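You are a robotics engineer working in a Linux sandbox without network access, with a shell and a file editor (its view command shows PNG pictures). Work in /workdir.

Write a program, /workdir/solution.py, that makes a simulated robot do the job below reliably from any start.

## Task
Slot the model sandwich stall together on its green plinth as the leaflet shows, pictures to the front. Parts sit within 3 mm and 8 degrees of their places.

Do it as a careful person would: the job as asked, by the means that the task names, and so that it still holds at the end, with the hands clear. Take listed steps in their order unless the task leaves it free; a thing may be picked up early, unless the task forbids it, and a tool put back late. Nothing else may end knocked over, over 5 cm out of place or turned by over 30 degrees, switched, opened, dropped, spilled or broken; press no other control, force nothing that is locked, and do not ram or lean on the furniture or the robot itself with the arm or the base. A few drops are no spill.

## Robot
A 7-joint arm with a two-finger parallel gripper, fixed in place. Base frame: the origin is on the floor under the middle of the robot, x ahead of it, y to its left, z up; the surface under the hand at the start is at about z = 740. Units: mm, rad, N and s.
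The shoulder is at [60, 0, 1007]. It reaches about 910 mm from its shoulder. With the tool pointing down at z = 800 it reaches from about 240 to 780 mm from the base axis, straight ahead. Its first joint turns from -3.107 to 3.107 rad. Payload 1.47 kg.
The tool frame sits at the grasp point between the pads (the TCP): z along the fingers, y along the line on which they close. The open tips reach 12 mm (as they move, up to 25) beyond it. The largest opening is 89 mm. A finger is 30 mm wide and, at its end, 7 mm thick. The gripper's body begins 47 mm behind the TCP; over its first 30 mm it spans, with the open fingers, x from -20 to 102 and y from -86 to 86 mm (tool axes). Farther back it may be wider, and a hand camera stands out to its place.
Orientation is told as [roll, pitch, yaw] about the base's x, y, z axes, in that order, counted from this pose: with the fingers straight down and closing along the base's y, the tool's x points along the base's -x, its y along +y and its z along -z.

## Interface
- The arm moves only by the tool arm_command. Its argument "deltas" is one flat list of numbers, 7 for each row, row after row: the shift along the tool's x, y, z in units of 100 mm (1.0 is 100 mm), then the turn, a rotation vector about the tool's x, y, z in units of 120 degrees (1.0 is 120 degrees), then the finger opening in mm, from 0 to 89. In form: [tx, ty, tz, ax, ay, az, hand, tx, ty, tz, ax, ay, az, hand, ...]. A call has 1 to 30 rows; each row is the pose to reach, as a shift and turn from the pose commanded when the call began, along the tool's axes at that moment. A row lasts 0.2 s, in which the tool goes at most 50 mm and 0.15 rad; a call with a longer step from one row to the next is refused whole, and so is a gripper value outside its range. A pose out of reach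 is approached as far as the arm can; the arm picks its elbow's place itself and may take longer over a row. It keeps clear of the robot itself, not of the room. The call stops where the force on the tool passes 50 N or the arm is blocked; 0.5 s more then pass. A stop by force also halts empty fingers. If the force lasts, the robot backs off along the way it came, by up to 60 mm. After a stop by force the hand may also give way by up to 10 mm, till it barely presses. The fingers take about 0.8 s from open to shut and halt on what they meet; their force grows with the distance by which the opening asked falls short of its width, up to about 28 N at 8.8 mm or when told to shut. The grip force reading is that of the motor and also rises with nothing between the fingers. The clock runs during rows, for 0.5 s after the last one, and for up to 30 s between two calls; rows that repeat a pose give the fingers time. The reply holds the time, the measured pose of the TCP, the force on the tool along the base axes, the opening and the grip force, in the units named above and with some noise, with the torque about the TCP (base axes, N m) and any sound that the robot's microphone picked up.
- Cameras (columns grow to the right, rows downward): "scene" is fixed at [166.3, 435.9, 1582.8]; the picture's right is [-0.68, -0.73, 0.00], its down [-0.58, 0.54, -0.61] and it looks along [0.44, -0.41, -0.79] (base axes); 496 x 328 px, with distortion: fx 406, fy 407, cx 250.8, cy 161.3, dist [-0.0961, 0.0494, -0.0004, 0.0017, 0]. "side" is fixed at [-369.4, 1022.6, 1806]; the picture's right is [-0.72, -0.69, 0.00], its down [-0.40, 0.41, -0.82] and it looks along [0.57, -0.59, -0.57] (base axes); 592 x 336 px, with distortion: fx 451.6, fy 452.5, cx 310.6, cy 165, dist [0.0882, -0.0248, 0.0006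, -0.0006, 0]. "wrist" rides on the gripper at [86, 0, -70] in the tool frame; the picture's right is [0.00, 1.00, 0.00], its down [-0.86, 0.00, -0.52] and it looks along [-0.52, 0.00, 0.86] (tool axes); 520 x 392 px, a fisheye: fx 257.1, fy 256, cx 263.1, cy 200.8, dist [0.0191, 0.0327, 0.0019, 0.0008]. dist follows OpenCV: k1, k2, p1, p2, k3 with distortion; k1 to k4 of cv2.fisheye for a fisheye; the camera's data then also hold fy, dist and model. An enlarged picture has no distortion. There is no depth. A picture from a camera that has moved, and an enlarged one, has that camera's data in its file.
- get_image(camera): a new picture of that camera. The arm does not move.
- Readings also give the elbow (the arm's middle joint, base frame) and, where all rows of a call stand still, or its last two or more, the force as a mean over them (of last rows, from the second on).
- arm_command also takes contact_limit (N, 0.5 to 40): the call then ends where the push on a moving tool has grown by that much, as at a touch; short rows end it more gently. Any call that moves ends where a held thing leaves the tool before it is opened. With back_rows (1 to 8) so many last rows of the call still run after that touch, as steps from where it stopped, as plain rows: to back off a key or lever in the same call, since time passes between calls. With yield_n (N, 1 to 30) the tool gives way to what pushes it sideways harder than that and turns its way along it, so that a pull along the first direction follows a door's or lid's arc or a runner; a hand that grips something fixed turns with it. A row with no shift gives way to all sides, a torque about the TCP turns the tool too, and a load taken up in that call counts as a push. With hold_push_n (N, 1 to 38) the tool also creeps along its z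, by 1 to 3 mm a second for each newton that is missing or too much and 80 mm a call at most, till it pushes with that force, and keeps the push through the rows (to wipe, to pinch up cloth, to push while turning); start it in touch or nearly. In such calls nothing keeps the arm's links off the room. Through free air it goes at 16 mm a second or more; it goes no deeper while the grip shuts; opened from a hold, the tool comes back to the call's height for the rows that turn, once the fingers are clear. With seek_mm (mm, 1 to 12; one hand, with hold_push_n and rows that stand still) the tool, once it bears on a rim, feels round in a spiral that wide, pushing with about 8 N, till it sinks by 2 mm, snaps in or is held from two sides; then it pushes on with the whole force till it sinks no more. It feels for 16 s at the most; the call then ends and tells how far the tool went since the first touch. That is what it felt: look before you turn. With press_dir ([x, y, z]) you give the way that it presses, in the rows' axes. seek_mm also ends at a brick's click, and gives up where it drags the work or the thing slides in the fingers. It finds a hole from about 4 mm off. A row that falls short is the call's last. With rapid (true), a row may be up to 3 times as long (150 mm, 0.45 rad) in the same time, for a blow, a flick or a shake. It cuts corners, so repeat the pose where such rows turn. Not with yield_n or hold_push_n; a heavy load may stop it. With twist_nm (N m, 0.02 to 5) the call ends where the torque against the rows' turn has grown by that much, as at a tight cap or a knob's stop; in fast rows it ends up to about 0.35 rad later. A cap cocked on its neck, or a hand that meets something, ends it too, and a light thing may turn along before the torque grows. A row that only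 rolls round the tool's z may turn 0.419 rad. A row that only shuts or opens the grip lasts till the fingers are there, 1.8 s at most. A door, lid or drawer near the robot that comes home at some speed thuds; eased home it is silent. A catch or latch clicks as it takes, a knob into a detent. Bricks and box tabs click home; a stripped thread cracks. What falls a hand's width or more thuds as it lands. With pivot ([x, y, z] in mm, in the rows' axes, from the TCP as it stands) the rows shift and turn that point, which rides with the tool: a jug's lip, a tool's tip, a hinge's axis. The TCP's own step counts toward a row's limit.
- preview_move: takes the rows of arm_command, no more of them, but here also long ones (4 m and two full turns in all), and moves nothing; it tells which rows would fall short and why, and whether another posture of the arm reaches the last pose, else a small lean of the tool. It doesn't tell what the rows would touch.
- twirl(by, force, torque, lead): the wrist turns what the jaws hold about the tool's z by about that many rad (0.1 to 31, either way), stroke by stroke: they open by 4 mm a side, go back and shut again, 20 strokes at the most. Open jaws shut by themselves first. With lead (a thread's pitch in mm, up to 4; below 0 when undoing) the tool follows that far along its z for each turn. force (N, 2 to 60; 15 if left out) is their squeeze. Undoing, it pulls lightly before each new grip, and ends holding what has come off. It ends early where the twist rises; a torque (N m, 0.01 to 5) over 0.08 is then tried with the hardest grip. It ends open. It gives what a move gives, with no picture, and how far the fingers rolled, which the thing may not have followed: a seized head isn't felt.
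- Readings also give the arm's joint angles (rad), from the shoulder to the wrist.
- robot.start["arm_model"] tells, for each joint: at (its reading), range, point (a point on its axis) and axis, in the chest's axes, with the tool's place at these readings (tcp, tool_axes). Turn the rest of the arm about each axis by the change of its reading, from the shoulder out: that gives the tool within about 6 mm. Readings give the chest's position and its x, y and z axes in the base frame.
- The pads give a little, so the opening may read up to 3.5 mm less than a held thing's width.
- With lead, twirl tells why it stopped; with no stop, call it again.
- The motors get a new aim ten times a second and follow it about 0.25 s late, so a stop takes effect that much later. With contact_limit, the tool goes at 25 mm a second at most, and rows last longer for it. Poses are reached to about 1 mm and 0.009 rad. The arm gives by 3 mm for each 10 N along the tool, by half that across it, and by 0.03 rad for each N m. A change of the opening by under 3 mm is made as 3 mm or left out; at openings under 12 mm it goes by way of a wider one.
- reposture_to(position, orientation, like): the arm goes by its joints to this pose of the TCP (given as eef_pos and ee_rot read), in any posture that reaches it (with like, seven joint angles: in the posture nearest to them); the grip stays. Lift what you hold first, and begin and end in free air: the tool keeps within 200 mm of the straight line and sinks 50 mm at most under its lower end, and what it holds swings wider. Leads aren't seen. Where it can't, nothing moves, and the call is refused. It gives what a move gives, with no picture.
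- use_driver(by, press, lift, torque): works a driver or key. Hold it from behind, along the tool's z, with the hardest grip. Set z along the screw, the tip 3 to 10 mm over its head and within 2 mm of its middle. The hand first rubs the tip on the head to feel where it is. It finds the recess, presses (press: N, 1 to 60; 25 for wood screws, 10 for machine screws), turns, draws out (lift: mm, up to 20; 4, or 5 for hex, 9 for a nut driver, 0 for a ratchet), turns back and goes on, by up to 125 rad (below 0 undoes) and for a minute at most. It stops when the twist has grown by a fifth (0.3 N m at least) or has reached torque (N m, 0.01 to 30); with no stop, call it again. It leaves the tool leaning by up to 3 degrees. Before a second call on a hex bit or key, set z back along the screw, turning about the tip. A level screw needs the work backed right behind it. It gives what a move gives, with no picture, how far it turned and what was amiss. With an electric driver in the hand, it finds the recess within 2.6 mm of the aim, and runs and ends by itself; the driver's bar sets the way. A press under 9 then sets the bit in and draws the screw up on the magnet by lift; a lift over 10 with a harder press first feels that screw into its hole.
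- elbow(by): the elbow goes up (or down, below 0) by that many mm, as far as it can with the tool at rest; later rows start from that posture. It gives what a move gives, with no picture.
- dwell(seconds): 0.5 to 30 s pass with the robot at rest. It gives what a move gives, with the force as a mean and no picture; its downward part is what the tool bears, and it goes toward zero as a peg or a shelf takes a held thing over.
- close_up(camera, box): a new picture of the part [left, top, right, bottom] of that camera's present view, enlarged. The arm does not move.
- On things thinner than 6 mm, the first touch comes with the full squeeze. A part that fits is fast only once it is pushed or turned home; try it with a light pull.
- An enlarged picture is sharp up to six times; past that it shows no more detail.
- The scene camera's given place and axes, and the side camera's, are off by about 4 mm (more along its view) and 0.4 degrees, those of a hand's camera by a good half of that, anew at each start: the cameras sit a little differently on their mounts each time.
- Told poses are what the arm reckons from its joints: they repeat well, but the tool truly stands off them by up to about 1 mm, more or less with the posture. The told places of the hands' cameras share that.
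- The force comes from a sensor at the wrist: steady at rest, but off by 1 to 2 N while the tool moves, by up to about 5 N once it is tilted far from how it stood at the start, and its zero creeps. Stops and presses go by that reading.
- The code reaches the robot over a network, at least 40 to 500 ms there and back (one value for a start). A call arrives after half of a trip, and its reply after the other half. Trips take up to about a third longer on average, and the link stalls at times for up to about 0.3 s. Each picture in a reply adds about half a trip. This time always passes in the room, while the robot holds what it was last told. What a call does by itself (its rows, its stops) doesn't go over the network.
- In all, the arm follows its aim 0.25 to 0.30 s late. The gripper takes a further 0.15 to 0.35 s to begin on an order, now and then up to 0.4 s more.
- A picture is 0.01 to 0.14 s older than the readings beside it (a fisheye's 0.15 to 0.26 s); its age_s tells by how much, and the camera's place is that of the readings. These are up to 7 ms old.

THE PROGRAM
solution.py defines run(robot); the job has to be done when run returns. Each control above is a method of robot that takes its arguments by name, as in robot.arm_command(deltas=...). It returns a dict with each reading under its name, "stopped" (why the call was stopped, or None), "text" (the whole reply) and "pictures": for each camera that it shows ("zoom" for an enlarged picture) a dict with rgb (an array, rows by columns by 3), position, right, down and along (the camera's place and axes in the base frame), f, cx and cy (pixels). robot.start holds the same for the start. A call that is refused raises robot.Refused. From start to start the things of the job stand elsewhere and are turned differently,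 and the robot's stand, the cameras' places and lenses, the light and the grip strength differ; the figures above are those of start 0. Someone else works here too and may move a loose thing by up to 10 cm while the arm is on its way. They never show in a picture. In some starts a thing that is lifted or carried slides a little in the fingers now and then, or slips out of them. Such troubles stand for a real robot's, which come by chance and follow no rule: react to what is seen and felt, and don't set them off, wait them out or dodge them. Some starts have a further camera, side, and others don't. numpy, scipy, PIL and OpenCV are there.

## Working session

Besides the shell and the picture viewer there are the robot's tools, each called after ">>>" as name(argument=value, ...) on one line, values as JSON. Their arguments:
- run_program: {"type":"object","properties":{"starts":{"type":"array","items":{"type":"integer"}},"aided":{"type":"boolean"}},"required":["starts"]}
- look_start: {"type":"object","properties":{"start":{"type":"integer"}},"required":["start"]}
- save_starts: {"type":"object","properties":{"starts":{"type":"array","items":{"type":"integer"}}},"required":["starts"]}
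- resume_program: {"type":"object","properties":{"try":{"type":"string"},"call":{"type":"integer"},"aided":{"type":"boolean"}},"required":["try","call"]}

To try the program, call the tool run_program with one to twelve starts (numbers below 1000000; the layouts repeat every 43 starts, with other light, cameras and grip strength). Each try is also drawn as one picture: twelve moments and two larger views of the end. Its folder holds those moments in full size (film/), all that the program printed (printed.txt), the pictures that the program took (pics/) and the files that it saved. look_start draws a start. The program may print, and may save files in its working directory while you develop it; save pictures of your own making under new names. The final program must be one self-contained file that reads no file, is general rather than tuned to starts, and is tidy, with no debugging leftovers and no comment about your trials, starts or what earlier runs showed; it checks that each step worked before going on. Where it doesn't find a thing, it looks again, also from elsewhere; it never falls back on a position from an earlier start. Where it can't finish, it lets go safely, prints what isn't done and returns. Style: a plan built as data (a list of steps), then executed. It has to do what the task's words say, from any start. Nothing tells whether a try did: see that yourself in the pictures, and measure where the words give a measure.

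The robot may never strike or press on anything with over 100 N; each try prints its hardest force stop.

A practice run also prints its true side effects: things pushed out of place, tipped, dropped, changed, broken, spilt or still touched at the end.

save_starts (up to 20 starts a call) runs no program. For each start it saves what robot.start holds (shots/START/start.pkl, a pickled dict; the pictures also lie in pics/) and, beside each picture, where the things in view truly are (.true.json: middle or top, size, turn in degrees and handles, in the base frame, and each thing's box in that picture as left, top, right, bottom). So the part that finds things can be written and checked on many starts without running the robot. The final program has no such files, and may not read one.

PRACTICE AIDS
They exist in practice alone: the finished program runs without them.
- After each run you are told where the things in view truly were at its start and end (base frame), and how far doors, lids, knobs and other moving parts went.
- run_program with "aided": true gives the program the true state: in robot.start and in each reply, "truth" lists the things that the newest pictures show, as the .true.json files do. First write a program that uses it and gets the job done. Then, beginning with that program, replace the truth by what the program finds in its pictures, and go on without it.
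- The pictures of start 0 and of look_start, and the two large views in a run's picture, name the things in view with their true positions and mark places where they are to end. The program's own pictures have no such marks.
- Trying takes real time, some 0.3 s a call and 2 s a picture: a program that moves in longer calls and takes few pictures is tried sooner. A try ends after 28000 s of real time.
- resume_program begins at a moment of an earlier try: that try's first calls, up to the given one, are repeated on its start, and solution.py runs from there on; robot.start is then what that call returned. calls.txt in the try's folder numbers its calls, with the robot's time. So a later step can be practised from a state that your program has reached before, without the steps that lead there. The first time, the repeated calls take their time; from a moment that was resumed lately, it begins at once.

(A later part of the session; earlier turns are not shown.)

```bash
cd /workdir && sed -n 900,1380p solution.py
```

```text
            slopes = np.vstack([np.cross(axes, tool[:3, 3] - points).T, 300 * axes.T])
            slopes[:, 2] = 0
            step = np.linalg.solve(slopes.T @ slopes + 30 * np.eye(7), slopes.T @ miss)
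            joints = joints + step * min(1.0, 0.5 / abs(step).max())
        return None


class Arm:
    """Moves the hand, and keeps the thing that stands for it where the hand is."""

    def __init__(self, robot):
        self.robot, self.chain = robot, Chain(robot.start)
        self.hand = Thing("hand")
        self.base = Thing("base", turned([(100, -400), (100, 150)]), pose(self.chain.points[1]))
        self.trim = np.eye(4)
        self.read(robot.start)
        self.opening = min(89.0, self.gap)
        self.lenses = robot.start["pictures"]
        self.cameras = {name: Thing(name, local=told_pose(lens))
                        for name, lens in self.lenses.items()}
        self.mount = inv(self.chain.tool) @ self.cameras["wrist"].local
        self.cameras["wrist"] = Thing("wrist", local=self.mount, parent=self.hand)

    @property
    def pose(self):
        return self.hand.local

    def read(self, reply):
        """Takes in the readings; the trim is what the last picture told of the hand's pose beyond them."""
        self.told = pose(reply["eef_pos"])
        self.told[:3, :3] = Rotation.from_euler("xyz", reply["ee_rot"]).as_matrix() @ DOWN[:3, :3]
        self.hand.local = self.told @ self.trim
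        self.gap = float(reply["finger_gap"])
        self.hand.shape = hand_shape(round(2 * self.gap) / 2)
        self.joints = np.array(reply["joint angles"], float)
        self.stopped = reply["stopped"]

    def call(self, control, **arguments):
        try:
            return getattr(self.robot, control)(**arguments)
        except self.robot.Refused as refusal:
            raise Trouble(f"the robot refused a call ({refusal})") from refusal

    def follow(self, path, rest=2, **options):
        """Runs through the poses and rests at the last; tells whether it got there."""
        path = list(path) + [path[-1]] * rest
        while path:
            back, deltas = inv(self.pose), []
            while path and len(deltas) < 7 * 30 and norm(turn_of(back @ path[0])) < 165:
                goal = path.pop(0)
                step = back @ goal
                deltas += [*step[:3, 3] / 100, *turn_of(step) / 120, self.opening]
            self.read(self.call("arm_command", deltas=[float(d) for d in deltas], **options))
            if self.stopped or max(np.divide(apart(self.pose, goal), (15, 4))) > 1:
                return False
        return True

    def line(self, goal, step=12.0, **options):
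        """Goes straight to a pose, by that many mm a row."""
        distance, angle = apart(self.pose, goal)
        count = int(np.ceil(max(distance / step, angle / 5, 1)))
        return self.follow([between(self.pose, goal, (k + 1) / count) for k in range(count)],
                           **options)

    def shift(self, by, **options):
        return self.line(pose(by) @ self.pose, **options)

    def raise_elbow(self):
        """Brings the elbow back on top if it has drifted to one side."""
        shoulder, elbow, wrist = self.chain.forward(self.joints)[1][1::2]
        if abs((elbow - shoulder) @ unit(np.cross(UP, wrist - shoulder))) > 70:
            self.read(self.call("elbow", by=200))

    def fingers(self, opening):
        self.opening = float(np.clip(opening, 0, 89))
        self.follow([self.pose], rest=3)

    def look(self, points, camera="wrist"):
        """An enlarged picture that takes in the points."""
        lens = self.lenses[camera]
        spots = pixels(lens, apply(inv(self.cameras[camera].pose), points))
        size = np.array(lens["rgb"].shape[1::-1])
        low, high = np.clip(spots.min(0), 0, size), np.clip(spots.max(0), 0, size)
        half = np.minimum(max(*(high - low) / 2, size[0] / 12), size / 2)
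        middle = np.clip((low + high) / 2, half, size - half)
        box = [int(round(v)) for v in (*(middle - half), *(middle + half))]
        picture = self.call("close_up", camera=camera, box=box)["pictures"]["zoom"]
        if camera == "wrist":
            self.hand.local = told_pose(picture) @ inv(self.mount)
            self.trim = inv(self.told) @ self.hand.local
        return View(picture, self.cameras[camera], self.hand)


class Room:
    """Tells how much room the hand and its load have among things that stand still."""

    def __init__(self, things):
        self.obstacles = [(thing.shape, thing.pose) for thing in things]

    def around(self, shape, where, enough):
        """The least distance from a shape at that pose to a thing, or enough if it is more."""
        least = enough
        for other, place in self.obstacles:
            there = inv(place) @ where
            if shape.distance(apply(inv(there), [other.centre]))[0] - other.radius < least:
                least = min(least, other.distance(apply(there, shape.skin)).min(),
                            shape.distance(apply(inv(there), other.skin)).min())
                if least < -1:
                    break
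        return least

    def left(self, where, gap, load=None, enough=40.0):
        """The least distance to a thing, with the hand at this pose and opening."""
        least = self.around(hand_shape(round(gap)), where, enough)
        if load is not None and least > -1:
            least = self.around(load.shape, pose(-6 * UP) @ where @ load.local, least)
        return least


def ladder(chain, where, like):
    """Heights and joint angles on the way up from a pose, with the wrist drawn in as far as reach needs."""
    inward, draw, rungs = -unit(where[:3, 3] * (1, 1, 0)), 0, []
    spare = max(0.0, 20 + np.degrees(np.arcsin(where[:3, 2] @ inward)))
    for rise in (15, 30, 55, 80, 110, 150, 200, 260):
        for draw in range(draw, 200 + int(5 * spare), 10):
            lean = min(draw / 5, spare)
            goal = pose(turn=np.cross(UP, inward) * lean) @ where
            goal[:3, 3] = where[:3, 3] + UP * rise + inward * (draw - 5 * lean)
            joints = chain.solve(goal, like)
            if joints is not None:
                rungs.append((where[2, 3] + rise, joints))
                break
    return rungs


def rows_through(chain, stops, room, gap, load, margin):
    """Rows along straight lines in joint space, shorter near things, or None if too near."""
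    ends = [chain.forward(joints)[0] for joints in (stops[0], stops[-1])]
    tight = [min(4.0, room.left(end, gap, load)) - 1.0 for end in ends]
    rows = [ends[0]]
    for a, b in zip(stops, stops[1:]):
        share = 0.0
        pace = max(np.multiply(apart(chain.forward(a)[0], chain.forward(b)[0]), (1.2, 6)).max(),
                   300 * abs(b - a).max(), 1e-6)
        free = room.left(rows[-1], gap, load)
        while share < 1:
            share = min(1.0, share + np.clip(1.1 * free, 7, 40) / pace)
            rows.append(chain.forward(a + share * (b - a))[0])
            free = room.left(rows[-1], gap, load)
            near = (t + margin / 70 * apart(rows[-1], end)[0] for t, end in zip(tight, ends))
            if free < min(margin, *near):
                return None
    return rows[1:]


def route(arm, goal, room, gap, load):
    """Rows that take the hand to the goal over whatever is in the way, or None."""
    joints = arm.chain.solve(goal)
    if joints is None:
        return None
    up, down = ladder(arm.chain, arm.pose, arm.joints), ladder(arm.chain, goal, joints)[::-1]
    heights = [0] + sorted(height for height, _ in up + down)
    for margin, top in itertools.product((16, 7, 2.5, 0.5), heights):
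        stops = [arm.joints, *(rung for height, rung in up + down if height <= top), joints]
        rows = rows_through(arm.chain, stops, room, gap, load, margin)
        if rows:
            return evened([arm.pose, *rows[:-1], goal])
    return None


def evened(path):
    """The path after its first pose, with no step too long for a row."""
    rows = []
    for a, b in zip(path, path[1:]):
        count = int(np.ceil(max(*np.divide(apart(a, b), (45, 8)), 1)))
        rows += [between(a, b, (k + 1) / count) for k in range(count)]
    return rows


# ---------------------------------------------------------------- the plan

@dataclass(eq=False)
class Step:
    """One picture of the leaflet."""
    part: str
    onto: tuple         # the things that take it
    place: tuple        # where it ends, in the plinth's frame
    turns: tuple        # the ways it may face
    depth: float        # how far it slides in
    aside: tuple        # where it waits for a look at both halves of the joint
    holds: tuple        # where the pads may take it: (x, z, width), the best first
    play: tuple = (0.8, 0.3)    # how far off along its x and y it still goes in
    bevel: tuple = (1.5, 0)     # how much farther off it is caught by a bevel
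    home: tuple = (-3.0, 1.8)   # between which heights over its place it is in
    lean: float = 6.0           # how far it may lean before it is set straight
    spans: bool = False         # whether it reaches from wall to wall, which have to stand true for it
    rest: np.ndarray = field(default_factory=pose)      # its pose there, if not upright


ANY = tuple(range(0, 360, 15))
PLAN = [
    Step("back wall", ("plinth",), (-40, 45, 0), (0,), 10, (0, -9),
         ((0, 60, 3), (15, 60, 3), (-15, 60, 3)), lean=1.9),
    Step("left wall", ("plinth",), (-86.5, 21.5, 0), (-90, 90), 10, (-13, -4), ((0, 63, 3),), lean=1.9),
    Step("right wall", ("plinth",), (6.5, 21.5, 0), (90, -90), 10, (13, -4), ((0, 63, 3),), lean=1.9),
    Step("dotted panel", ("plinth",), (-40, -2, 0), (0,), 10, (0, -10),
         ((0, 24, 3), (0, 28, 3), (0, 32, 3)), lean=1.9),
    Step("counter", ("dotted panel",), (-40, -2, 32), (0,), 6, (0, -24), ((0, 5, 24),), spans=True),
    Step("roof", ("left wall", "right wall"), (-40, 17.5, 74), (0,), 6, (0, -45),
         ((0, 13, 13), (0, 14.3, 13)), (0.6, 1.1), (0, 1.5), spans=True),
    Step("sign", ("roof",), (-40, 17.5, 87.5), (0,), 10, (0, -10), ((0, 20, 3),)),
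    Step("dark tree", ("plinth",), (66, 28, 0), (0,), 10, (0, -9), ((0, 44, 3), (0, 52, 3)), lean=1.9),
    Step("pale tree", ("dark tree",), (66, 28, 0), (90, -90), 72, (0, -14),
         ((20.5, 50, 3), (-20.5, 50, 3)), (0.5, 0.8), (0, 1)),
    Step("table", ("plinth",), (58, -31, 0), ANY, 10, (0, -26),
         ((0, 23, 34), (0, 1.5, 22)), (0.8, 0.8), (1, 1)),
    Step("parasol", ("table",), (58, -31, 7), ANY, 20, (0, -12), ((0, 56, 46),),
         (1.5, 1.5), (1.5, 1.5)),
    Step("chalkboard", ("plinth",), (-78, -42, 0), (0,), 10, (0, -9),
         ((0, 30, 3), (-4, 39, 3))),
]
STEPS = {step.part: step for step in PLAN}

# The height on each thing at which it takes another part.
MOUTHS = {"dotted panel": 38, "left wall": 80, "right wall": 80, "roof": 13.5, "dark tree": 50, "table": 27}

# The slots in which a plate may be stood for a new grip: (thing, place, way it runs, length).
SLOTS = ([("board", (*HOLDERS[name][:2], 0), 0, tab + 0.5) for name, tab in TABS.items()]
         + [("plinth", step.place, step.turns[0], TABS[step.part] + 0.5)
            for step in PLAN if step.onto == ("plinth",) and step.part in TABS])


def parkings(name):
    """Steps that stand a plate in a slot: upright, on its side or on a corner, with what that costs."""
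    for spin, cost in {0: 0, 90: 20, -90: 20, 78: 30, -78: 30, 102: 30, -102: 30}.items():
        x, _, z = apply(ry(spin), SHAPES[name].fixed_marks[:, :3]).T
        sunk = x[z < z.min() + 9.5]
        rest = at(-(sunk.min() + sunk.max()) / 2, 0, -10 - z.min()) @ ry(spin)
        for base, place, turn, length in SLOTS if name in TABS else ():
            spare = length - np.ptp(sunk)
            if spare > 0:
                yield cost, Step(name, (base,), place, (turn, turn + 180), 10, (0, -9), (),
                                 (0.6 + spare / 2, 0.3), home=(-9, 4), rest=rest)


# ---------------------------------------------------------------- looking

AHEAD = np.array([550.0, 60.0, BENCH])
VANTAGES = corners((390, 620), (-400, -150, 100, 350), (BENCH,))


def surround(thing, margin):
    """Points that take in a thing with a margin round it."""
    points = apply(thing.pose, np.vstack(thing.shape.solids))
    return (points[:, None] + margin * np.vstack([np.eye(3), -np.eye(3)])).reshape(-1, 3)


def viewpoint(point, yaw, lean, distance):
    """The hand's pose from which its camera sees the point from that side, clear of the fingers."""
    ahead = np.array([86, 0, -70]) + distance * np.array([-0.26, 0, 0.966])
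    return pose(point) @ rz(yaw) @ ry(-lean) @ DOWN @ pose(-ahead)


def distance_to(things, points):
    """How far each point is from the nearest of the things."""
    return np.min([thing.shape.distance(apply(inv(thing.pose), points)) for thing in things], 0)


def upright(where):
    result = swing(where[:3, 2], UP) @ where
    result[:3, 3] = where[:3, 3]
    return result


class Workplace:
    """Keeps track of where the things are, and takes the hand about among them."""

    def __init__(self, robot):
        self.arm = Arm(robot)
        self.hand, self.wrist = self.arm.hand, self.arm.cameras["wrist"]
        self.things = {name: Thing(name, shape) for name, shape in SHAPES.items()}
        self.board, self.plinth = self.things["board"], self.things["plinth"]
        self.surroundings = Thing("surroundings", surroundings(143), np.eye(4), self.board)
        self.backdrop = Thing("backdrop", surroundings(190), np.eye(4), self.board)
        self.held = None
        self.lost = set()       # the things that have to be found anew
        self.haunts = {}        # for a part, the poses that it was last taken from and brought to
        self.clutter = []       # other things on the bench, to keep off
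        self.earlier = []       # views from before the work, which show what is new in later ones

    def present(self):
        return [thing for thing in self.things.values()
                if thing.local is not None and thing not in self.lost]

    def fitted(self):
        return [thing for thing in self.present() if thing.parent is self.plinth]

    def room(self, without=None, clutter=True):
        """The room among all that is not held, with or without the clutter on the bench.

        A lost thing may still be where it was, unless the hand is there.
        """
        standing = [thing for thing in self.things.values()
                    if thing.local is not None and thing not in (self.held, without)
                    and (thing not in self.lost or Room([thing]).left(self.arm.pose, self.arm.gap) > 0)]
        if self.board.local is not None:
            standing.append(self.surroundings)
        return Room([self.arm.base, *standing, *self.clutter * clutter])

    def floor_at(self, points):
        """The points, each put down on what a thing would lie on there."""
        points = np.array(points, float)
        points[:, 2] = BENCH + 16 if self.board.local is None else self.board.pose[2, 3] - 16
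        for thing in (self.board, self.plinth):
            if thing in self.present():
                flat = apply(inv(thing.pose), points) * (1, 1, 0)
                points[thing.shape.distance(flat - UP) < 0, 2] = thing.pose[2, 3]
        return points

    def way_to(self, goal, opening=None):
        """Rows to the goal, if there are any: clear of the clutter too, where that can be."""
        self.arm.raise_elbow()
        gap = opening or self.arm.gap
        return (route(self.arm, goal, self.room(), gap, self.held)
                or self.clutter and route(self.arm, goal, self.room(clutter=False), gap, self.held))

    def travel(self, goal, opening=None):
        """Takes the hand to the goal; tells whether there was a way."""
        arm = self.arm
        if opening is not None and opening < arm.gap - 4:
            arm.fingers(opening)
        for again in range(3):
            rows = self.way_to(goal, opening)
            if not rows:
                return False
            arm.opening = arm.opening if opening is None else opening
            if not arm.follow(rows):
                if arm.stopped:
                    raise Trouble(f"the arm stopped on its way ({arm.stopped})")
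                return False
            distance, angle = apart(arm.pose, goal)
            if distance < 3 + again and angle < 1.5 + again:
                return True
        return False

    def go_and_see(self, point, distance, yaws=(-90, 90, 180), slant=0):
        """Takes the camera to where it sees the point, from the first side that it can."""
        room = self.room()
        for (far, lean), yaw in itertools.product(((0, slant), (0, 0), (60, 0), (0, 20), (60, 30)), yaws):
            goal = viewpoint(point, yaw, lean, distance + far)
            if room.left(goal, self.arm.gap, self.held) > 12 and self.travel(goal):
                return True
        return False

    def fit(self, views, shown, free):
        return fit(views, shown, free, list(dict.fromkeys([self.hand, *self.present(), *shown])))

    def adjust(self, views, shown, mover, spread, least):
        """Keeps a fit if it has at least that quality, and tells whether it has."""
        before = mover.local
        if self.fit(views, [shown], {mover: spread}) >= least:
            return True
        mover.local = before
        return False

    def best_fit(self, views, thing, guesses, spread, weigh=lambda views, thing, quality: quality):
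        """Fits a thing from each guess at its local pose, keeps the best and tells its quality."""
        quality, thing.local = self.fits(views, thing, guesses, spread, weigh)[0]
        return quality

    def fits(self, views, thing, guesses, spread, weigh):
        """The quality and the local pose of the fit from each guess, the best first."""
        tried = [(0.0, thing.local)]
        for thing.local in guesses:
            quality = weigh(views, thing, self.fit(views, [thing], {thing: spread}))
            tried.append((quality, thing.local))
        return sorted(tried, key=lambda item: -item[0])

    def overview(self, points):
        """The scene camera's view of the points, aligned on the plinth if that shows well."""
        view = self.arm.look(np.vstack([points, surround(self.plinth, 0)]), "scene")
        self.adjust([view], self.plinth, view.camera, (1, 1, 0.5, 0, 0, 0.05), 0.8)
        return view

    def survey(self):
        """Finds the plinth, the board and the parts that may have rolled off it."""
        arm, plinth, board = self.arm, self.plinth, self.board
        for thing in self.things.values():
            thing.put(None)
        self.find(plinth)
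        board.put(plinth.pose @ inv(at(*HOLDERS["plinth"])))
        parts = [thing for thing in self.things.values() if thing not in (board, plinth)]
        for part in parts:
            part.put(board.pose @ at(*HOLDERS[part.name]), board)
        plinth_views = self.calibrate()
        board.put(plinth.pose @ inv(at(*HOLDERS["plinth"])))
        views = []
        for point in apply(board.pose, [(-150, 0, 0), (150, 0, 0)]):
            if self.go_and_see(point, 330):
                views.append(arm.look(grid(point, 200, 200)))
        self.fit(views, [board], {board: (25, 25, 0, 0, 0, 5)})
        if self.fit(views, [board], {board: (2, 2, 0, 0, 0, 0.4)}) < 0.5:
            raise Trouble("the parts board was not found")
        scene = arm.look(surround(board, 20), "scene")
        for reach in (4, 1):
            self.fit([scene], self.present(), {scene.camera: reach * np.repeat((1, 0.1), 3)})
        loose = [part for part in parts if part.shape.profile]
        self.lost |= {part for part in loose if not self.confirm(part)}
        for part in loose:
            with contextlib.suppress(Hopeless):
                self.locate(part)
        self.earlier = plinth_views + views
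        for view in self.earlier:
            view.known |= {thing: thing.pose for thing in [*self.present(), self.backdrop]}

    def calibrate(self):
        """Feels how high the plinth is, then sees it from three sides to learn how the camera sits."""
        arm, plinth = self.arm, self.plinth
        if (not self.travel(plinth.pose @ at(30, 0, tip_of(0) + 18) @ DOWN, 0)
                or arm.shift(-32 * UP, step=2.5, contact_limit=2.5)):
            raise Trouble("the fingers did not meet the plinth")
        plinth.local[2, 3] = arm.pose[2, 3] - tip_of(0)
        arm.shift(20 * UP)
        views = [arm.look(surround(plinth, 12)) for yaw in (-90, 180, 90)
                 if self.go_and_see(plinth.pose[:3, 3], 230, (yaw,))]
        for _ in range(2 * (len(views) > 1)):
            spots, terms = [], []
            for view in views:
                self.fit([view], [plinth], {plinth: (4, 4, 0, 0, 0, 1), self.wrist: (0, 0, 2, 0, 0, 0)})
                spots += list(plinth.local[:2, 3])
                terms += list(np.c_[np.eye(2), -view.where(self.hand)[:2, :2]])
            plinth.local[:2, 3], shift = np.linalg.lstsq(terms, spots, rcond=None)[0].reshape(2, 2)
            self.wrist.local = at(*shift, 0) @ self.wrist.local
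        free = {plinth: (1, 1, 0, 0, 0, 0.5), self.wrist: (1.5, 1.5, 1.5, 0.25, 0.25, 0.25)}
        if len(views) < 2 or min(self.fit(views, [plinth], free) for _ in range(2)) < 0.8:
            self.wrist.local = arm.mount
            raise Trouble("the plinth did not stay where it was seen")
        return views

    def confirm(self, part):
        """Whether a close look shows the part where it is thought to be."""
        return self.go_and_see(part.centre, 200) and self.refit(part)

    def refit(self, part):
        """Measures a part anew from where the hand is, and tells whether it is still there."""
        spread = (1.5, 1.5, 0.5, 1.5, 1.5, 0) if part.shape.profile else (1, 1, 0.2, 0.8, 0.2, 0.5)
        return self.adjust([self.arm.look(surround(part, 9))], part, part, spread, 0.55)

    def refit_base(self, views, base):
        """Measures the plinth or the board, which may have been pushed; tells whether that worked."""
        turn = 60 / base.shape.radius
        return any(self.adjust(views, base, base, (shift, shift, 0, 0, 0, turn * shift), least)
                   for shift, least in ((0.9, 0.8), (6.5, 0.85), (0.2, 0.62)))

    def others(self, thing):
        """All else that pictures may show."""
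        things = [other for other in self.present() if not other.rides_on(thing)]
        return things + [self.hand] + [self.backdrop] * (self.board.local is not None)

    def look_for(self, thing, point, reach, height=0):
        """A view round the point that tells for each pixel how much it looks like the thing."""
        view = self.arm.look(np.vstack([grid(point + z * UP, reach, reach) for z in (0, height)]))
        earlier = [old for old in self.earlier if thing in old.known and thing is not self.plinth]
        view.alike = likeness(view, thing, point, self.others(thing), earlier)
        return view

    def candidates(self, view, thing, places, gap, most):
        """Scores and poses of the thing at those of the places that the view shows."""
        places = places[norm(places[:, :2], axis=1) > 260]
        places = places[~view.hidden(places + 6 * UP, None, self.others(thing))]
        rests = lying(thing.shape, RESTS[thing.name], 15 if thing.shape.profile else 6)
        return search(view, thing.shape, rests, places, gap, most)

    def leads(self, thing, last):
        """Spots at which the thing may be: where it was taken from or brought to, then farther off."""
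        haunts = [apply(haunt, thing.shape.centre) for haunt in self.haunts.get(thing, ())]
        yield from (self.floor_at([point])[0] for point in haunts if norm((point - last)[:2]) < 120)
        if thing is not self.plinth:
            scene = self.arm.look(surround(self.board, 20), "scene")
            for base in (self.board, self.plinth):
                self.refit_base([scene], base)
```

```bash
cd /workdir && sed -n 1380,1840p solution.py
```

```text
                self.refit_base([scene], base)
        points = self.floor_at([last, last, *sorted(VANTAGES, key=lambda p: norm(p - last))])
        for point, yaws in zip(points, itertools.cycle([(-90, 90, 180), (180, 90, -90)])):
            if self.go_and_see(point, 330, yaws):
                view = self.look_for(thing, point, 180)
                places = self.floor_at(grid(point, 280, max(4, thing.shape.radius / 20)))
                found = [(score, apply(guess, thing.shape.centre))
                         for score, guess in self.candidates(view, thing, places, 45, 12) if score > 0.06]
                found.sort(key=lambda item: -item[0] / (200**2 + norm(item[1] - last) ** 2))
                spots = [spot for k, (_, spot) in enumerate(found)
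                         if all(norm(spot - better) > 30 for _, better in found[:k])]
                yield from spots[:3]

    def locate(self, thing):
        if thing in self.lost:
            self.find(thing)

    def find(self, thing):
        """Follows the leads; the less clear a sight of the thing is, the more others it has to beat."""
        last, sights = None if thing.local is None else thing.pose, []
        self.lost.add(thing)
        thing.put(last)
        for lead in self.leads(thing, AHEAD if last is None else thing.centre):
            sights.append(self.examine(thing, lead))
            quality, thing.local, views = max(sights, key=lambda sight: sight[0])
            if quality > max(0.62, 0.8 - 0.04 * len(sights)):
                self.lost.remove(thing)
                if thing.name in TABS or thing.name == "counter":
                    self.tell_face(views, thing, last)
                return self.note_clutter(thing)
            thing.local = last
        raise Hopeless(f"the {thing.name} was not found")

    def examine(self, thing, point):
        """Looks at a spot from several sides; returns the best fit's quality and pose, and the views."""
        shape, views = thing.shape, []
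        reach, spread = shape.radius + 35, (3, 3, 3, 5, 5, 5)
        if thing is self.plinth:
            spread = (4, 4, 10 * (self.board.local is None), 0, 0, 3)
        haunts = [haunt for haunt in self.haunts.get(thing, ())
                  if norm((apply(haunt, shape.centre) - point)[:2]) < 50]
        stall = np.vstack([point, *(apply(part.pose, part.shape.skin) for part in self.fitted())]) - point
        height = stall[norm(stall[:, :2], axis=1) < 45, 2].max()
        places = self.floor_at(grid(point, 36, max(2.4, shape.radius / 35)))
        levels = [places] + [places * (1, 1, 0) + (point[2] + height - 6) * UP] * int(height > 70)

        def look_from(*sides):
            for yaws in sides:
                if self.go_and_see(point + height / 2 * UP, 170 + 0.8 * reach, yaws, 12):
                    views.append(self.look_for(thing, point, reach, height))

        def fits(known, found=()):
            guesses = [*known, *(where for _, where in found)]
            return self.fits(views, thing, guesses, spread, self.credence)

        look_from(*[(-90, 90), (180, 135, -135)][:1 if self.board.local is None else 2])
        flat = [found for view in views for level in levels
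                for found in self.candidates(view, thing, level, 12, 4)]
        quality, thing.local = fits(haunts, flat)[0]
        if quality < 0.82 and thing is not self.plinth and any(view.alike.mean() > 0.01 for view in views):
            look_from((90, 45, -45))
            found = fits([*haunts, thing.local], tumble(views, shape, point, height, self.others(thing)))
            best = fits([], fits([], found[:4])[:3])[0][1]
            pivots = [shape.centre] + [shape.flesh.mean(0)] * bool(shape.profile)
            flips = [about(pivot, turn(180)) for pivot in pivots for turn in (rx, ry, rz)]
            quality, thing.local = fits(best @ flip for flip in (np.eye(4), *flips))[0]
        return quality, thing.local, views

    def credence(self, views, thing, quality):
        """A fit's quality, less if it is poor in one view, shows nothing new or sinks into others."""
        points, others = apply(thing.pose, thing.shape.flesh), self.others(thing)
        values, worst = [], quality
        for view in views:
            seen = view.inside(view.project(points), 1) & ~view.hidden(points, None, others)
            values += list(view.sample(view.alike, points[seen]))
            marks = view.marks(thing, [thing, *others], 200)
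            if len(marks[0]) > 12:
                worst = min(worst, quality_of(*view.edges_across(*marks, 4)[:2], np.zeros(1)))
        if len(values) < len(points) / 2:
            return 0.0
        if all(mismatch(thing.shape, thing.pose, haunt) > 8 for haunt in self.haunts.get(thing, ())):
            sunk = distance_to(others, points) < -0.3
            for base, place, turn, length in SLOTS if self.board.local is not None else ():
                inside = apply(inv(self.things[base].pose @ at(*place) @ rz(turn)), points)
                sunk &= (abs(inside) > (length / 2 + 1.5, 3, 13)).any(1)
            quality *= np.interp(sunk.mean(), (0.015, 0.1), (1, 0.2))
        return (2 * quality + worst) / 3 * min(1.0, np.mean(values) / 0.2)

    def tell_face(self, views, part, before):
        """Takes a plain face for a plate's back; else the part faces as it did, and right way up."""
        evidence = 0.1 * np.sign(part.pose[:3, 1] @ before[:3, 1])
        if part.name == "counter":
            if part.pose[2, 2] < 0:
                part.local = part.local @ at(0, 0, 6) @ ry(180)
            evidence = part.pose[:3, 1] @ self.board.pose[:3, 1]
        elif part.name in PLAIN_BACKED:
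            evidence += sum(self.facing(view, part) for view in views)
            for x, y in np.outer((1, -1), part.pose[:2, 1]):
                yaws = np.degrees(np.arctan2(y, x)) + np.array([0, 35, -35])
                if abs(evidence) < 0.3 and self.go_and_see(part.centre, 200, yaws, 25):
                    evidence += self.facing(self.arm.look(surround(part, 8)), part)
        if evidence < 0:
            part.local = part.local @ rz(180)

    def facing(self, view, part):
        """From -1 to 1, how surely the view shows a picture on the plate's front or none on its back."""
        strength, square = pattern(view, part, self.others(part))
        from_behind = np.sign(apply(inv(part.pose), view.eye)[1])
        return from_behind * square * np.clip((0.17 - strength) / 0.07, -1, 1)

    def note_clutter(self, part):
        """Takes what is coloured on the bench round the part for something to keep off."""
        if part is self.plinth or part.centre[2] > self.board.pose[2, 3] + 25:
            return
        self.clutter = [heap for heap in self.clutter if norm((heap.centre - part.centre)[:2]) > 20]
        view = self.arm.look(grid(part.centre, 150, 150))
        points = self.floor_at(grid(part.centre, 200, 5))
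        seen = view.inside(view.project(points + 10 * UP), 1) & (points[:, 2] < self.board.pose[2, 3] - 8)
        seen &= apply(inv(self.board.pose), points)[:, 1] > -330
        seen &= ~view.hidden(points + 10 * UP, None, [self.surroundings])
        beyond = view.eye + 1.2 * (points + 10 * UP - view.eye)
        seen &= ~view.hidden(beyond, None, [self.hand, *self.present()])
        if seen.sum() < 500:
            return
        tint = view.sample(tints(view), points[seen] + 10 * UP)
        seen[seen] = norm(tint - np.median(tint, 0), axis=1) > 0.3
        mask = cv2.morphologyEx(seen.reshape(81, 81).astype(np.uint8), cv2.MORPH_OPEN, np.ones((4, 4)))
        count, labels = cv2.connectedComponents(mask)
        for label in range(1, count):
            foot = points[labels.ravel() == label]
            foot = foot[ConvexHull(foot[:, :2]).vertices]
            top = (3 * foot + foot.mean(0)) / 4 + 55 * UP
            heap = Thing("clutter", Shape([np.vstack([foot, foot + 25 * UP, top])]), np.eye(4))
            self.clutter = [old for old in self.clutter if norm(old.centre - heap.centre) > 20] + [heap]


# ---------------------------------------------------------------- holding

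@dataclass(eq=False)
class Grip:
    """Where the hand is in the frame of the part that it holds, and how wide that is.

    A grip by a flat part's edges tells the pose in which the fingertips are 3 mm off its near face,
    and the shift that takes them on to its far face. It is gentle, as the pads overlap so little.
    In a skew grip the hand comes more upright than a leaning plate, and the pads draw that straight.
    """
    hand: np.ndarray
    width: float
    cost: float
    reach: np.ndarray = field(default_factory=lambda: np.zeros(3))
    skew: float = 0

    def entry(self):
        return self.hand @ about(self.pads, rx(self.skew))

    @property
    def pads(self):
        return (tip_of(self.width) - 8) * UP

    @property
    def by_edges(self):
        return self.reach.any()

    @property
    def opening(self):
        return self.width + (10 if self.width < 10 else 12) + abs(self.skew) / 4

    @property
    def shut(self):
        return self.width - 5 if self.by_edges else 0

    def holds(self, gap):
        return gap > max(self.shut + min(1.2, 0.45 * self.width), self.width - 5)


def face_grips(holds, tilts, insets, cost, plane=np.eye(4)):
    """Grips that close along the plane's y at the ranked holds, with the tips that far past them."""
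    for (rank, (x, z, width)), tilt, inset, flip in itertools.product(holds, tilts, insets, (0, 180)):
        hand = plane @ at(x, 0, z) @ ry(tilt) @ rz(flip) @ DOWN @ at(0, 0, inset - tip_of(width))
        yield Grip(hand, width, cost + 12 * rank - 3 * inset)


def edge_grips(name):
    """Grips by the edges of a part that lies flat, on either face."""
    plane, thickness = SLABS.get(name, (np.eye(4), 3))
    leans = (0, 25, -25, 38, -38, 45, -45, 52, -52, 58, -58)
    for (rank, (x, z, angle, width)), lean, face, flip in itertools.product(
            enumerate(EDGE_HOLDS[name]), leans, (0, 180), (90, 270)):
        for side in {x, -x}:
            over = plane @ at(side, 0, z) @ ry(angle) @ rx(face) @ at(0, -3 - thickness / 2, 0)
            turn = rx(lean - 90) @ rz(flip)
            corner = 13.5 * np.sign(round(turn[1, 0], 3))
            yield Grip(over @ turn @ at(-corner, 0, -tip_of(width)), width, 40 + 8 * rank,
                       over[:3, 1] * (3 + thickness))


def rim_grips(name):
    """Grips by the faces of a flat part, just inside its rim, all round it."""
    plane, thickness = SLABS.get(name, (np.eye(4), 3))
    shape = SHAPES[name]
    middle = apply(inv(plane), shape.centre) * (1, 0, 1)
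    for angle in np.radians(range(0, 360, 45)):
        line = middle + np.outer(np.arange(70), (np.cos(angle), 0, np.sin(angle)))
        inside = np.flatnonzero(shape.distance(apply(plane, line)) < -1.4)
        if len(inside) and inside[-1] > 9:
            x, _, z = line[inside[-1] - 9]
            yield from face_grips([(0, (x, z, thickness))], range(0, 360, 15), (8,), 45, plane)


def valance_grips():
    """Grips by the roof's valance, which stands up when the roof lies on its back."""
    for x, tilt in itertools.product((-40, 0, 40), range(120, 241, 15)):
        z = -2.2 - 13.5 * abs(np.sin(np.radians(tilt)))
        yield from face_grips([(0, (x, z, 1.5))], (tilt,), (0,), 60, at(0, -28.75, 0))


@functools.lru_cache(maxsize=None)
def grips_for(step):
    """The ways to hold a part. It costs extra if the camera would look down on the parasol."""
    shape = SHAPES[step.part]
    if shape.profile:
        grips = list(face_grips(enumerate(step.holds), range(0, 181, 10), (11, 8, 5.5), 0))
    else:
        grips = [*face_grips(enumerate(step.holds), range(-50, 51, 5), (8,), 0), *rim_grips(step.part)]
        grips += [Grip(grip.hand, grip.width, grip.cost + 30, skew=skew)
                  for grip in grips for skew in (-18, 18)]
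        grips += edge_grips(step.part)
    if step.part == "roof":
        grips += valance_grips()
    for grip in grips:
        if step.part == "parasol" and grip.hand[1, 1] > 0:
            grip.cost += 0.5 * angle_between(grip.hand[:3, 2], -UP)
    alone = Room([Thing(step.part, shape, np.eye(4))])
    return [grip for grip in grips
            if alone.left(pose(grip.reach) @ grip.entry, grip.opening, enough=3) > 1.5]


def pinched(part, grip):
    """The held part's pose in the hand once the pads have centred and squared it."""
    local = part.local
    point = apply(grip.hand, grip.pads)
    spot = apply(local, point) * (1, 0, 1)
    if part.shape.profile:
        squared = swing(local[:3, 2], local[:3, 2] * (1, 0, 1)) @ local
    else:
        squared = swing(local[:3, :3] @ grip.hand[:3, 1], np.array([0, 1.0, 0])) @ local
    return pose(spot - apply(squared, point)) @ squared


def rolls_of(shape, where):
    """The poses that a part may as well be taken to have: a round one's, rolled about its axis."""
    if not shape.profile:
        return [where]
    if abs(where[2, 2]) < 0.98:
        where = where @ rz(np.degrees(np.arctan2(where[2, 1], where[2, 0])))
    rolls = [where @ rz(roll) for roll in ANY]
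    return sorted((r for r in rolls if abs(r[2, 1]) < 0.3), key=lambda r: round(abs(r[2, 1]), 1))


def way_out(room, where, gap):
    """The shift, along the fingers or straight up, on which the open hand has the more room."""
    ways = (-40 * where[:3, 2], 40 * UP)
    rooms = [min(room.left(pose(way * share) @ where, gap, enough=6) for share in (0.25, 0.5, 1))
             for way in ways]
    return ways[1] if rooms[1] > rooms[0] + 0.5 else ways[0]


def suits(chain, room, where, grip, lift, margin):
    """Whether the hand has room to open and close at this pose and can go up from it."""
    states = (0, grip.opening), (lift / 2, grip.opening), (0, grip.width)
    return (where[2, 2] < -0.3 and where[2, 0] > -0.72
            and all(room.left(pose(UP * z) @ where, gap, enough=margin + 1) > margin for z, gap in states)
            and all(chain.solve(pose(UP * z) @ where) is not None for z in (lift, 0)))


def star(*lengths):
    """The null vector, then level ones of each length in eight directions."""
    return [np.zeros(3)] + [rz(way)[:3, 0] * length for length in lengths for way in range(0, 360, 45)]


def lowest(points):
    """The middle of the lowest of the points."""
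    return points[points[:, 2] < points[:, 2].min() + 0.5].mean(0)


def fingertips(spot, heading):
    """Poses of the shut hand, the upright ones first, whose lowest point is at that spot."""
    for lean, yaw in itertools.product(star(15, 28, 40), (90, 270, 0, 180)):
        turn = pose(turn=lean) @ rz(heading + yaw) @ DOWN
        yield pose(spot - lowest(apply(turn, hand_shape(0).skin))) @ turn


@dataclass(eq=False)
class Halt:
    """Where a part may be left: the pose in which it rests, and that in which it is let go."""
    rest: np.ndarray
    where: np.ndarray = None
    cost: float = 0
    step: Step = None       # the joint that takes it there; on the bench there is none
    turn: float = 0


class Ways:
    """Plans how a part gets to its place: at once, or with new grips at one or two stopovers."""

    def __init__(self, job, step):
        self.job, self.step, self.part, self.chain = job, step, job.things[step.part], job.arm.chain
        self.rooms = [job.room(self.part)] + [job.room(self.part, clutter=False)] * bool(job.clutter)
        for name in ("take", "leave", "leads_on", "starts"):
            setattr(self, name, functools.cache(getattr(self, name)))

    def halts_at(self, step, cost=0):
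        for turn in step.turns:
            goal = self.job.goal_of(step, turn)
            yield Halt(goal, goal, cost, step, turn)

    def bench_halts(self):
        """The stopovers at the two best spots before the board: near by, and away from other things."""
        job, shape = self.job, self.part.shape
        points = job.floor_at(apply(job.board.pose, corners(range(-200, 201, 50), (-235,), (0,))))
        others = [other for other in job.present() + job.clutter if other is not self.part]
        room = distance_to(others, points + 8 * UP)
        order = np.argsort(norm(points - self.part.centre, axis=1) - 10 * np.minimum(room, 100))
        for rank, (stopover, rest) in enumerate(STOPOVERS[self.part.name].items()):
            pairs = zip(lying(shape, [rest], 30), lying(shape, [stopover], 30))
            for point, (rest, where) in itertools.product(points[order[:2]], pairs):
                yield Halt(pose(point) @ rest, pose(point + 4 * UP) @ where, 60 + 2 * rank)

    def ends(self):
        return list(self.halts_at(self.step))

    def stopovers(self):
        """The free slots and the spots on the bench where the part has not yet been left in vain."""
        part = self.part
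        halts = [halt for cost, parking in parkings(part.name) for halt in self.halts_at(parking, cost)
                 if self.rooms[0].around(part.shape, pose(15 * UP) @ halt.where, 4) > 3]
        halts += self.bench_halts()
        for halt in halts:
            halt.cost += 0.04 * norm(halt.where[:2, 3]) + 0.05 * apart(halt.where, part.pose)[1]
        return [halt for halt in halts if self.is_new(halt.where)]

    def is_new(self, where):
        """Whether the part has not been left, nor the fingers set to it, near that pose before."""
        return all(max(np.divide(apart(where, used), (60, 25))) > 1 for used in self.job.used[self.part])

    def take(self, halt, grip, room, margin):
        """The pose in which the part, resting there, can be taken with the grip, or None."""
        if grip.skew and abs((halt.rest @ grip.entry)[2, 1]) > abs((halt.rest @ grip.hand)[2, 1]) - 0.02:
            return None
        deep = pose(0.6 * grip.reach) @ grip.entry
        for roll in rolls_of(self.part.shape, halt.rest):
            if (suits(self.chain, room, roll @ grip.entry, grip, 30, margin)
                    and room.left(roll @ deep, grip.opening, enough=1) > 0.5):
                return roll
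        return None

    def leave(self, halt, grip, room, margin):
        """Whether the part, held with the grip, can be left there."""
        lift = halt.step.depth + 8 if halt.step else 21
        return suits(self.chain, room, halt.where @ pose(grip.reach) @ grip.hand, grip, lift, margin)

    def leads_on(self, halt, stops):
        """Whether the part gets from the halt to its place with that many stopovers."""
        return any(self.moves([grip for grip in grips_for(self.step) if not grip.skew], halt, stops, (2,)))

    def moves(self, grips, start, stops, margins):
        """Each grip, pose and next halt for a way with that many stopovers, the best first.

        The start is None if the part is held already. Less room, and more lean of the hand, cost extra.
        """
        def leans(poses, hands):
            return np.degrees(np.arccos(np.clip(-np.array(poses)[:, 2] @ np.array(hands)[..., 2].T, -1, 1)))

        halts, shape = self.stopovers if stops else self.ends, self.part.shape
        first = leans(rolls_of(shape, start.rest), [grip.entry for grip in grips]).min(0) if start else 0
        second = leans([halt.where for halt in halts], [grip.hand for grip in grips])
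        steepest = np.array([[56 if halt.step and not shape.profile else 72] for halt in halts])
        if start is None and self.job.balks > 1:
            steepest[[halt.step is not None for halt in halts]] = -1
        cost = np.add.outer([halt.cost for halt in halts],
                            [grip.cost + 25 * self.job.misses[self.part, grip.width] for grip in grips])
        cost = cost + np.where((first > 72) | (second > steepest), np.inf, 0.7 * np.hypot(first, second))
        levels = [(15 * k, self.rooms[0], margin) for k, margin in enumerate(margins)]
        levels += [(200, room, margins[-1]) for room in self.rooms[1:]]
        cost = np.add.outer([level[0] for level in levels], cost).round()
        order = np.argsort(cost, axis=None, kind="stable")[:np.isfinite(cost).sum()]
        for i, j, k in zip(*np.unravel_index(order, cost.shape)):
            level, halt, grip = levels[i][1:], halts[j], grips[k]
            if stops or self.leave(halt, grip, *level):
                taken = self.take(start, grip, *level) if start else self.part.pose
                if (taken is not None and self.leave(halt, grip, *level)
                        and (not stops or self.leads_on(halt, stops - 1))):
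                    yield grip, taken, halt

    def plans(self, grips, start, margins):
        """The best first moves of the ways with no, one and two stopovers."""
        for stops in range(3):
            yield from itertools.islice(self.moves(grips, start, stops, margins), 12)

    def shifts(self):
        """Level shifts along which nothing is in the part's way, those into the open first."""
        job, part, found = self.job, self.part, []
        standing = Room([other for other in job.present() + job.clutter
                         if other not in (part, job.board, job.plinth)])
        for heading in range(0, 360, 30):
            for length in range(10, 101, 10):
                shift = rz(heading)[:3, 0] * length
                if self.rooms[-1].around(part.shape, pose(shift + 2.5 * UP) @ part.pose, 1) < 0:
                    break
                room = standing.around(part.shape, pose(shift) @ part.pose, 70)
                step_down = np.ptp(job.floor_at([part.centre, part.centre + 1.3 * shift])[:, 2])
                cost = 0.15 * (length + abs(norm((part.centre + shift)[:2]) - 500)) + step_down - room
                found += [(cost, heading, length)] * (length in (30, 60, 100))
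        return [(heading, length) for _, heading, length in sorted(found)]

    def starts(self, heading, offset):
        """The poses, 4 mm up, in which shut fingers have room behind the part, that far off its middle.

        With no offset they are over the part, if it lies flat.
        """
        part, alone, way = self.part, Room([self.part]), rz(heading)[:3, 0]
        skin, across, found = apply(part.pose, part.shape.skin), np.cross(UP, way), []
        low, high = skin[:, 2].min(), skin[:, 2].max()
        if offset is not None:
            foot = np.r_[part.centre[:2], low] + offset * np.ptp(skin @ across) * across
            for start in fingertips(foot, heading):
                while (free := alone.left(start, 0, enough=4)) < 2.5:
                    start = pose(-way * (3 - free)) @ start
                if part.shape.distance(apply(inv(part.pose) @ start, [tip_of(0) * UP]))[0] < 22:
                    found.append(pose(4 * UP) @ start)
        elif high - low < 8:
            found += fingertips(np.r_[part.centre[:2], high + 4] - 8 * way, heading)
        return [start for start in found if self.is_new(start) and self.is_clear(start)]

    def is_clear(self, where):
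        return self.rooms[-1].left(where, 0, enough=3) > 2

    def pushes(self):
        """The shifts that shut fingers can give the part, their start, and whether they press on it."""
        offsets = (0, None, 0.2, -0.2, 0.35, -0.35)
        for offset, (heading, length) in itertools.product(offsets, self.shifts()):
            way = rz(heading)[:3, 0]
            for start in self.starts(heading, offset):
                path = [pose(way * gone) @ start for gone in range(0, length + 5, 8)]
                if (all(self.is_clear(where) for where in path)
                        and all(self.chain.solve(where) is not None for where in (start, path[-1]))):
                    yield way * length, start, offset is None
                    break


# ---------------------------------------------------------------- the job

AIMS = grid(0, 3.5, 0.1)[:, :2]


def window(aim, size):
    """For each of the AIMS, from 0 to 1, whether it lies within that size of this one."""
    return 1 / (1 + (((AIMS - aim) / size) ** 6).sum(-1))
```

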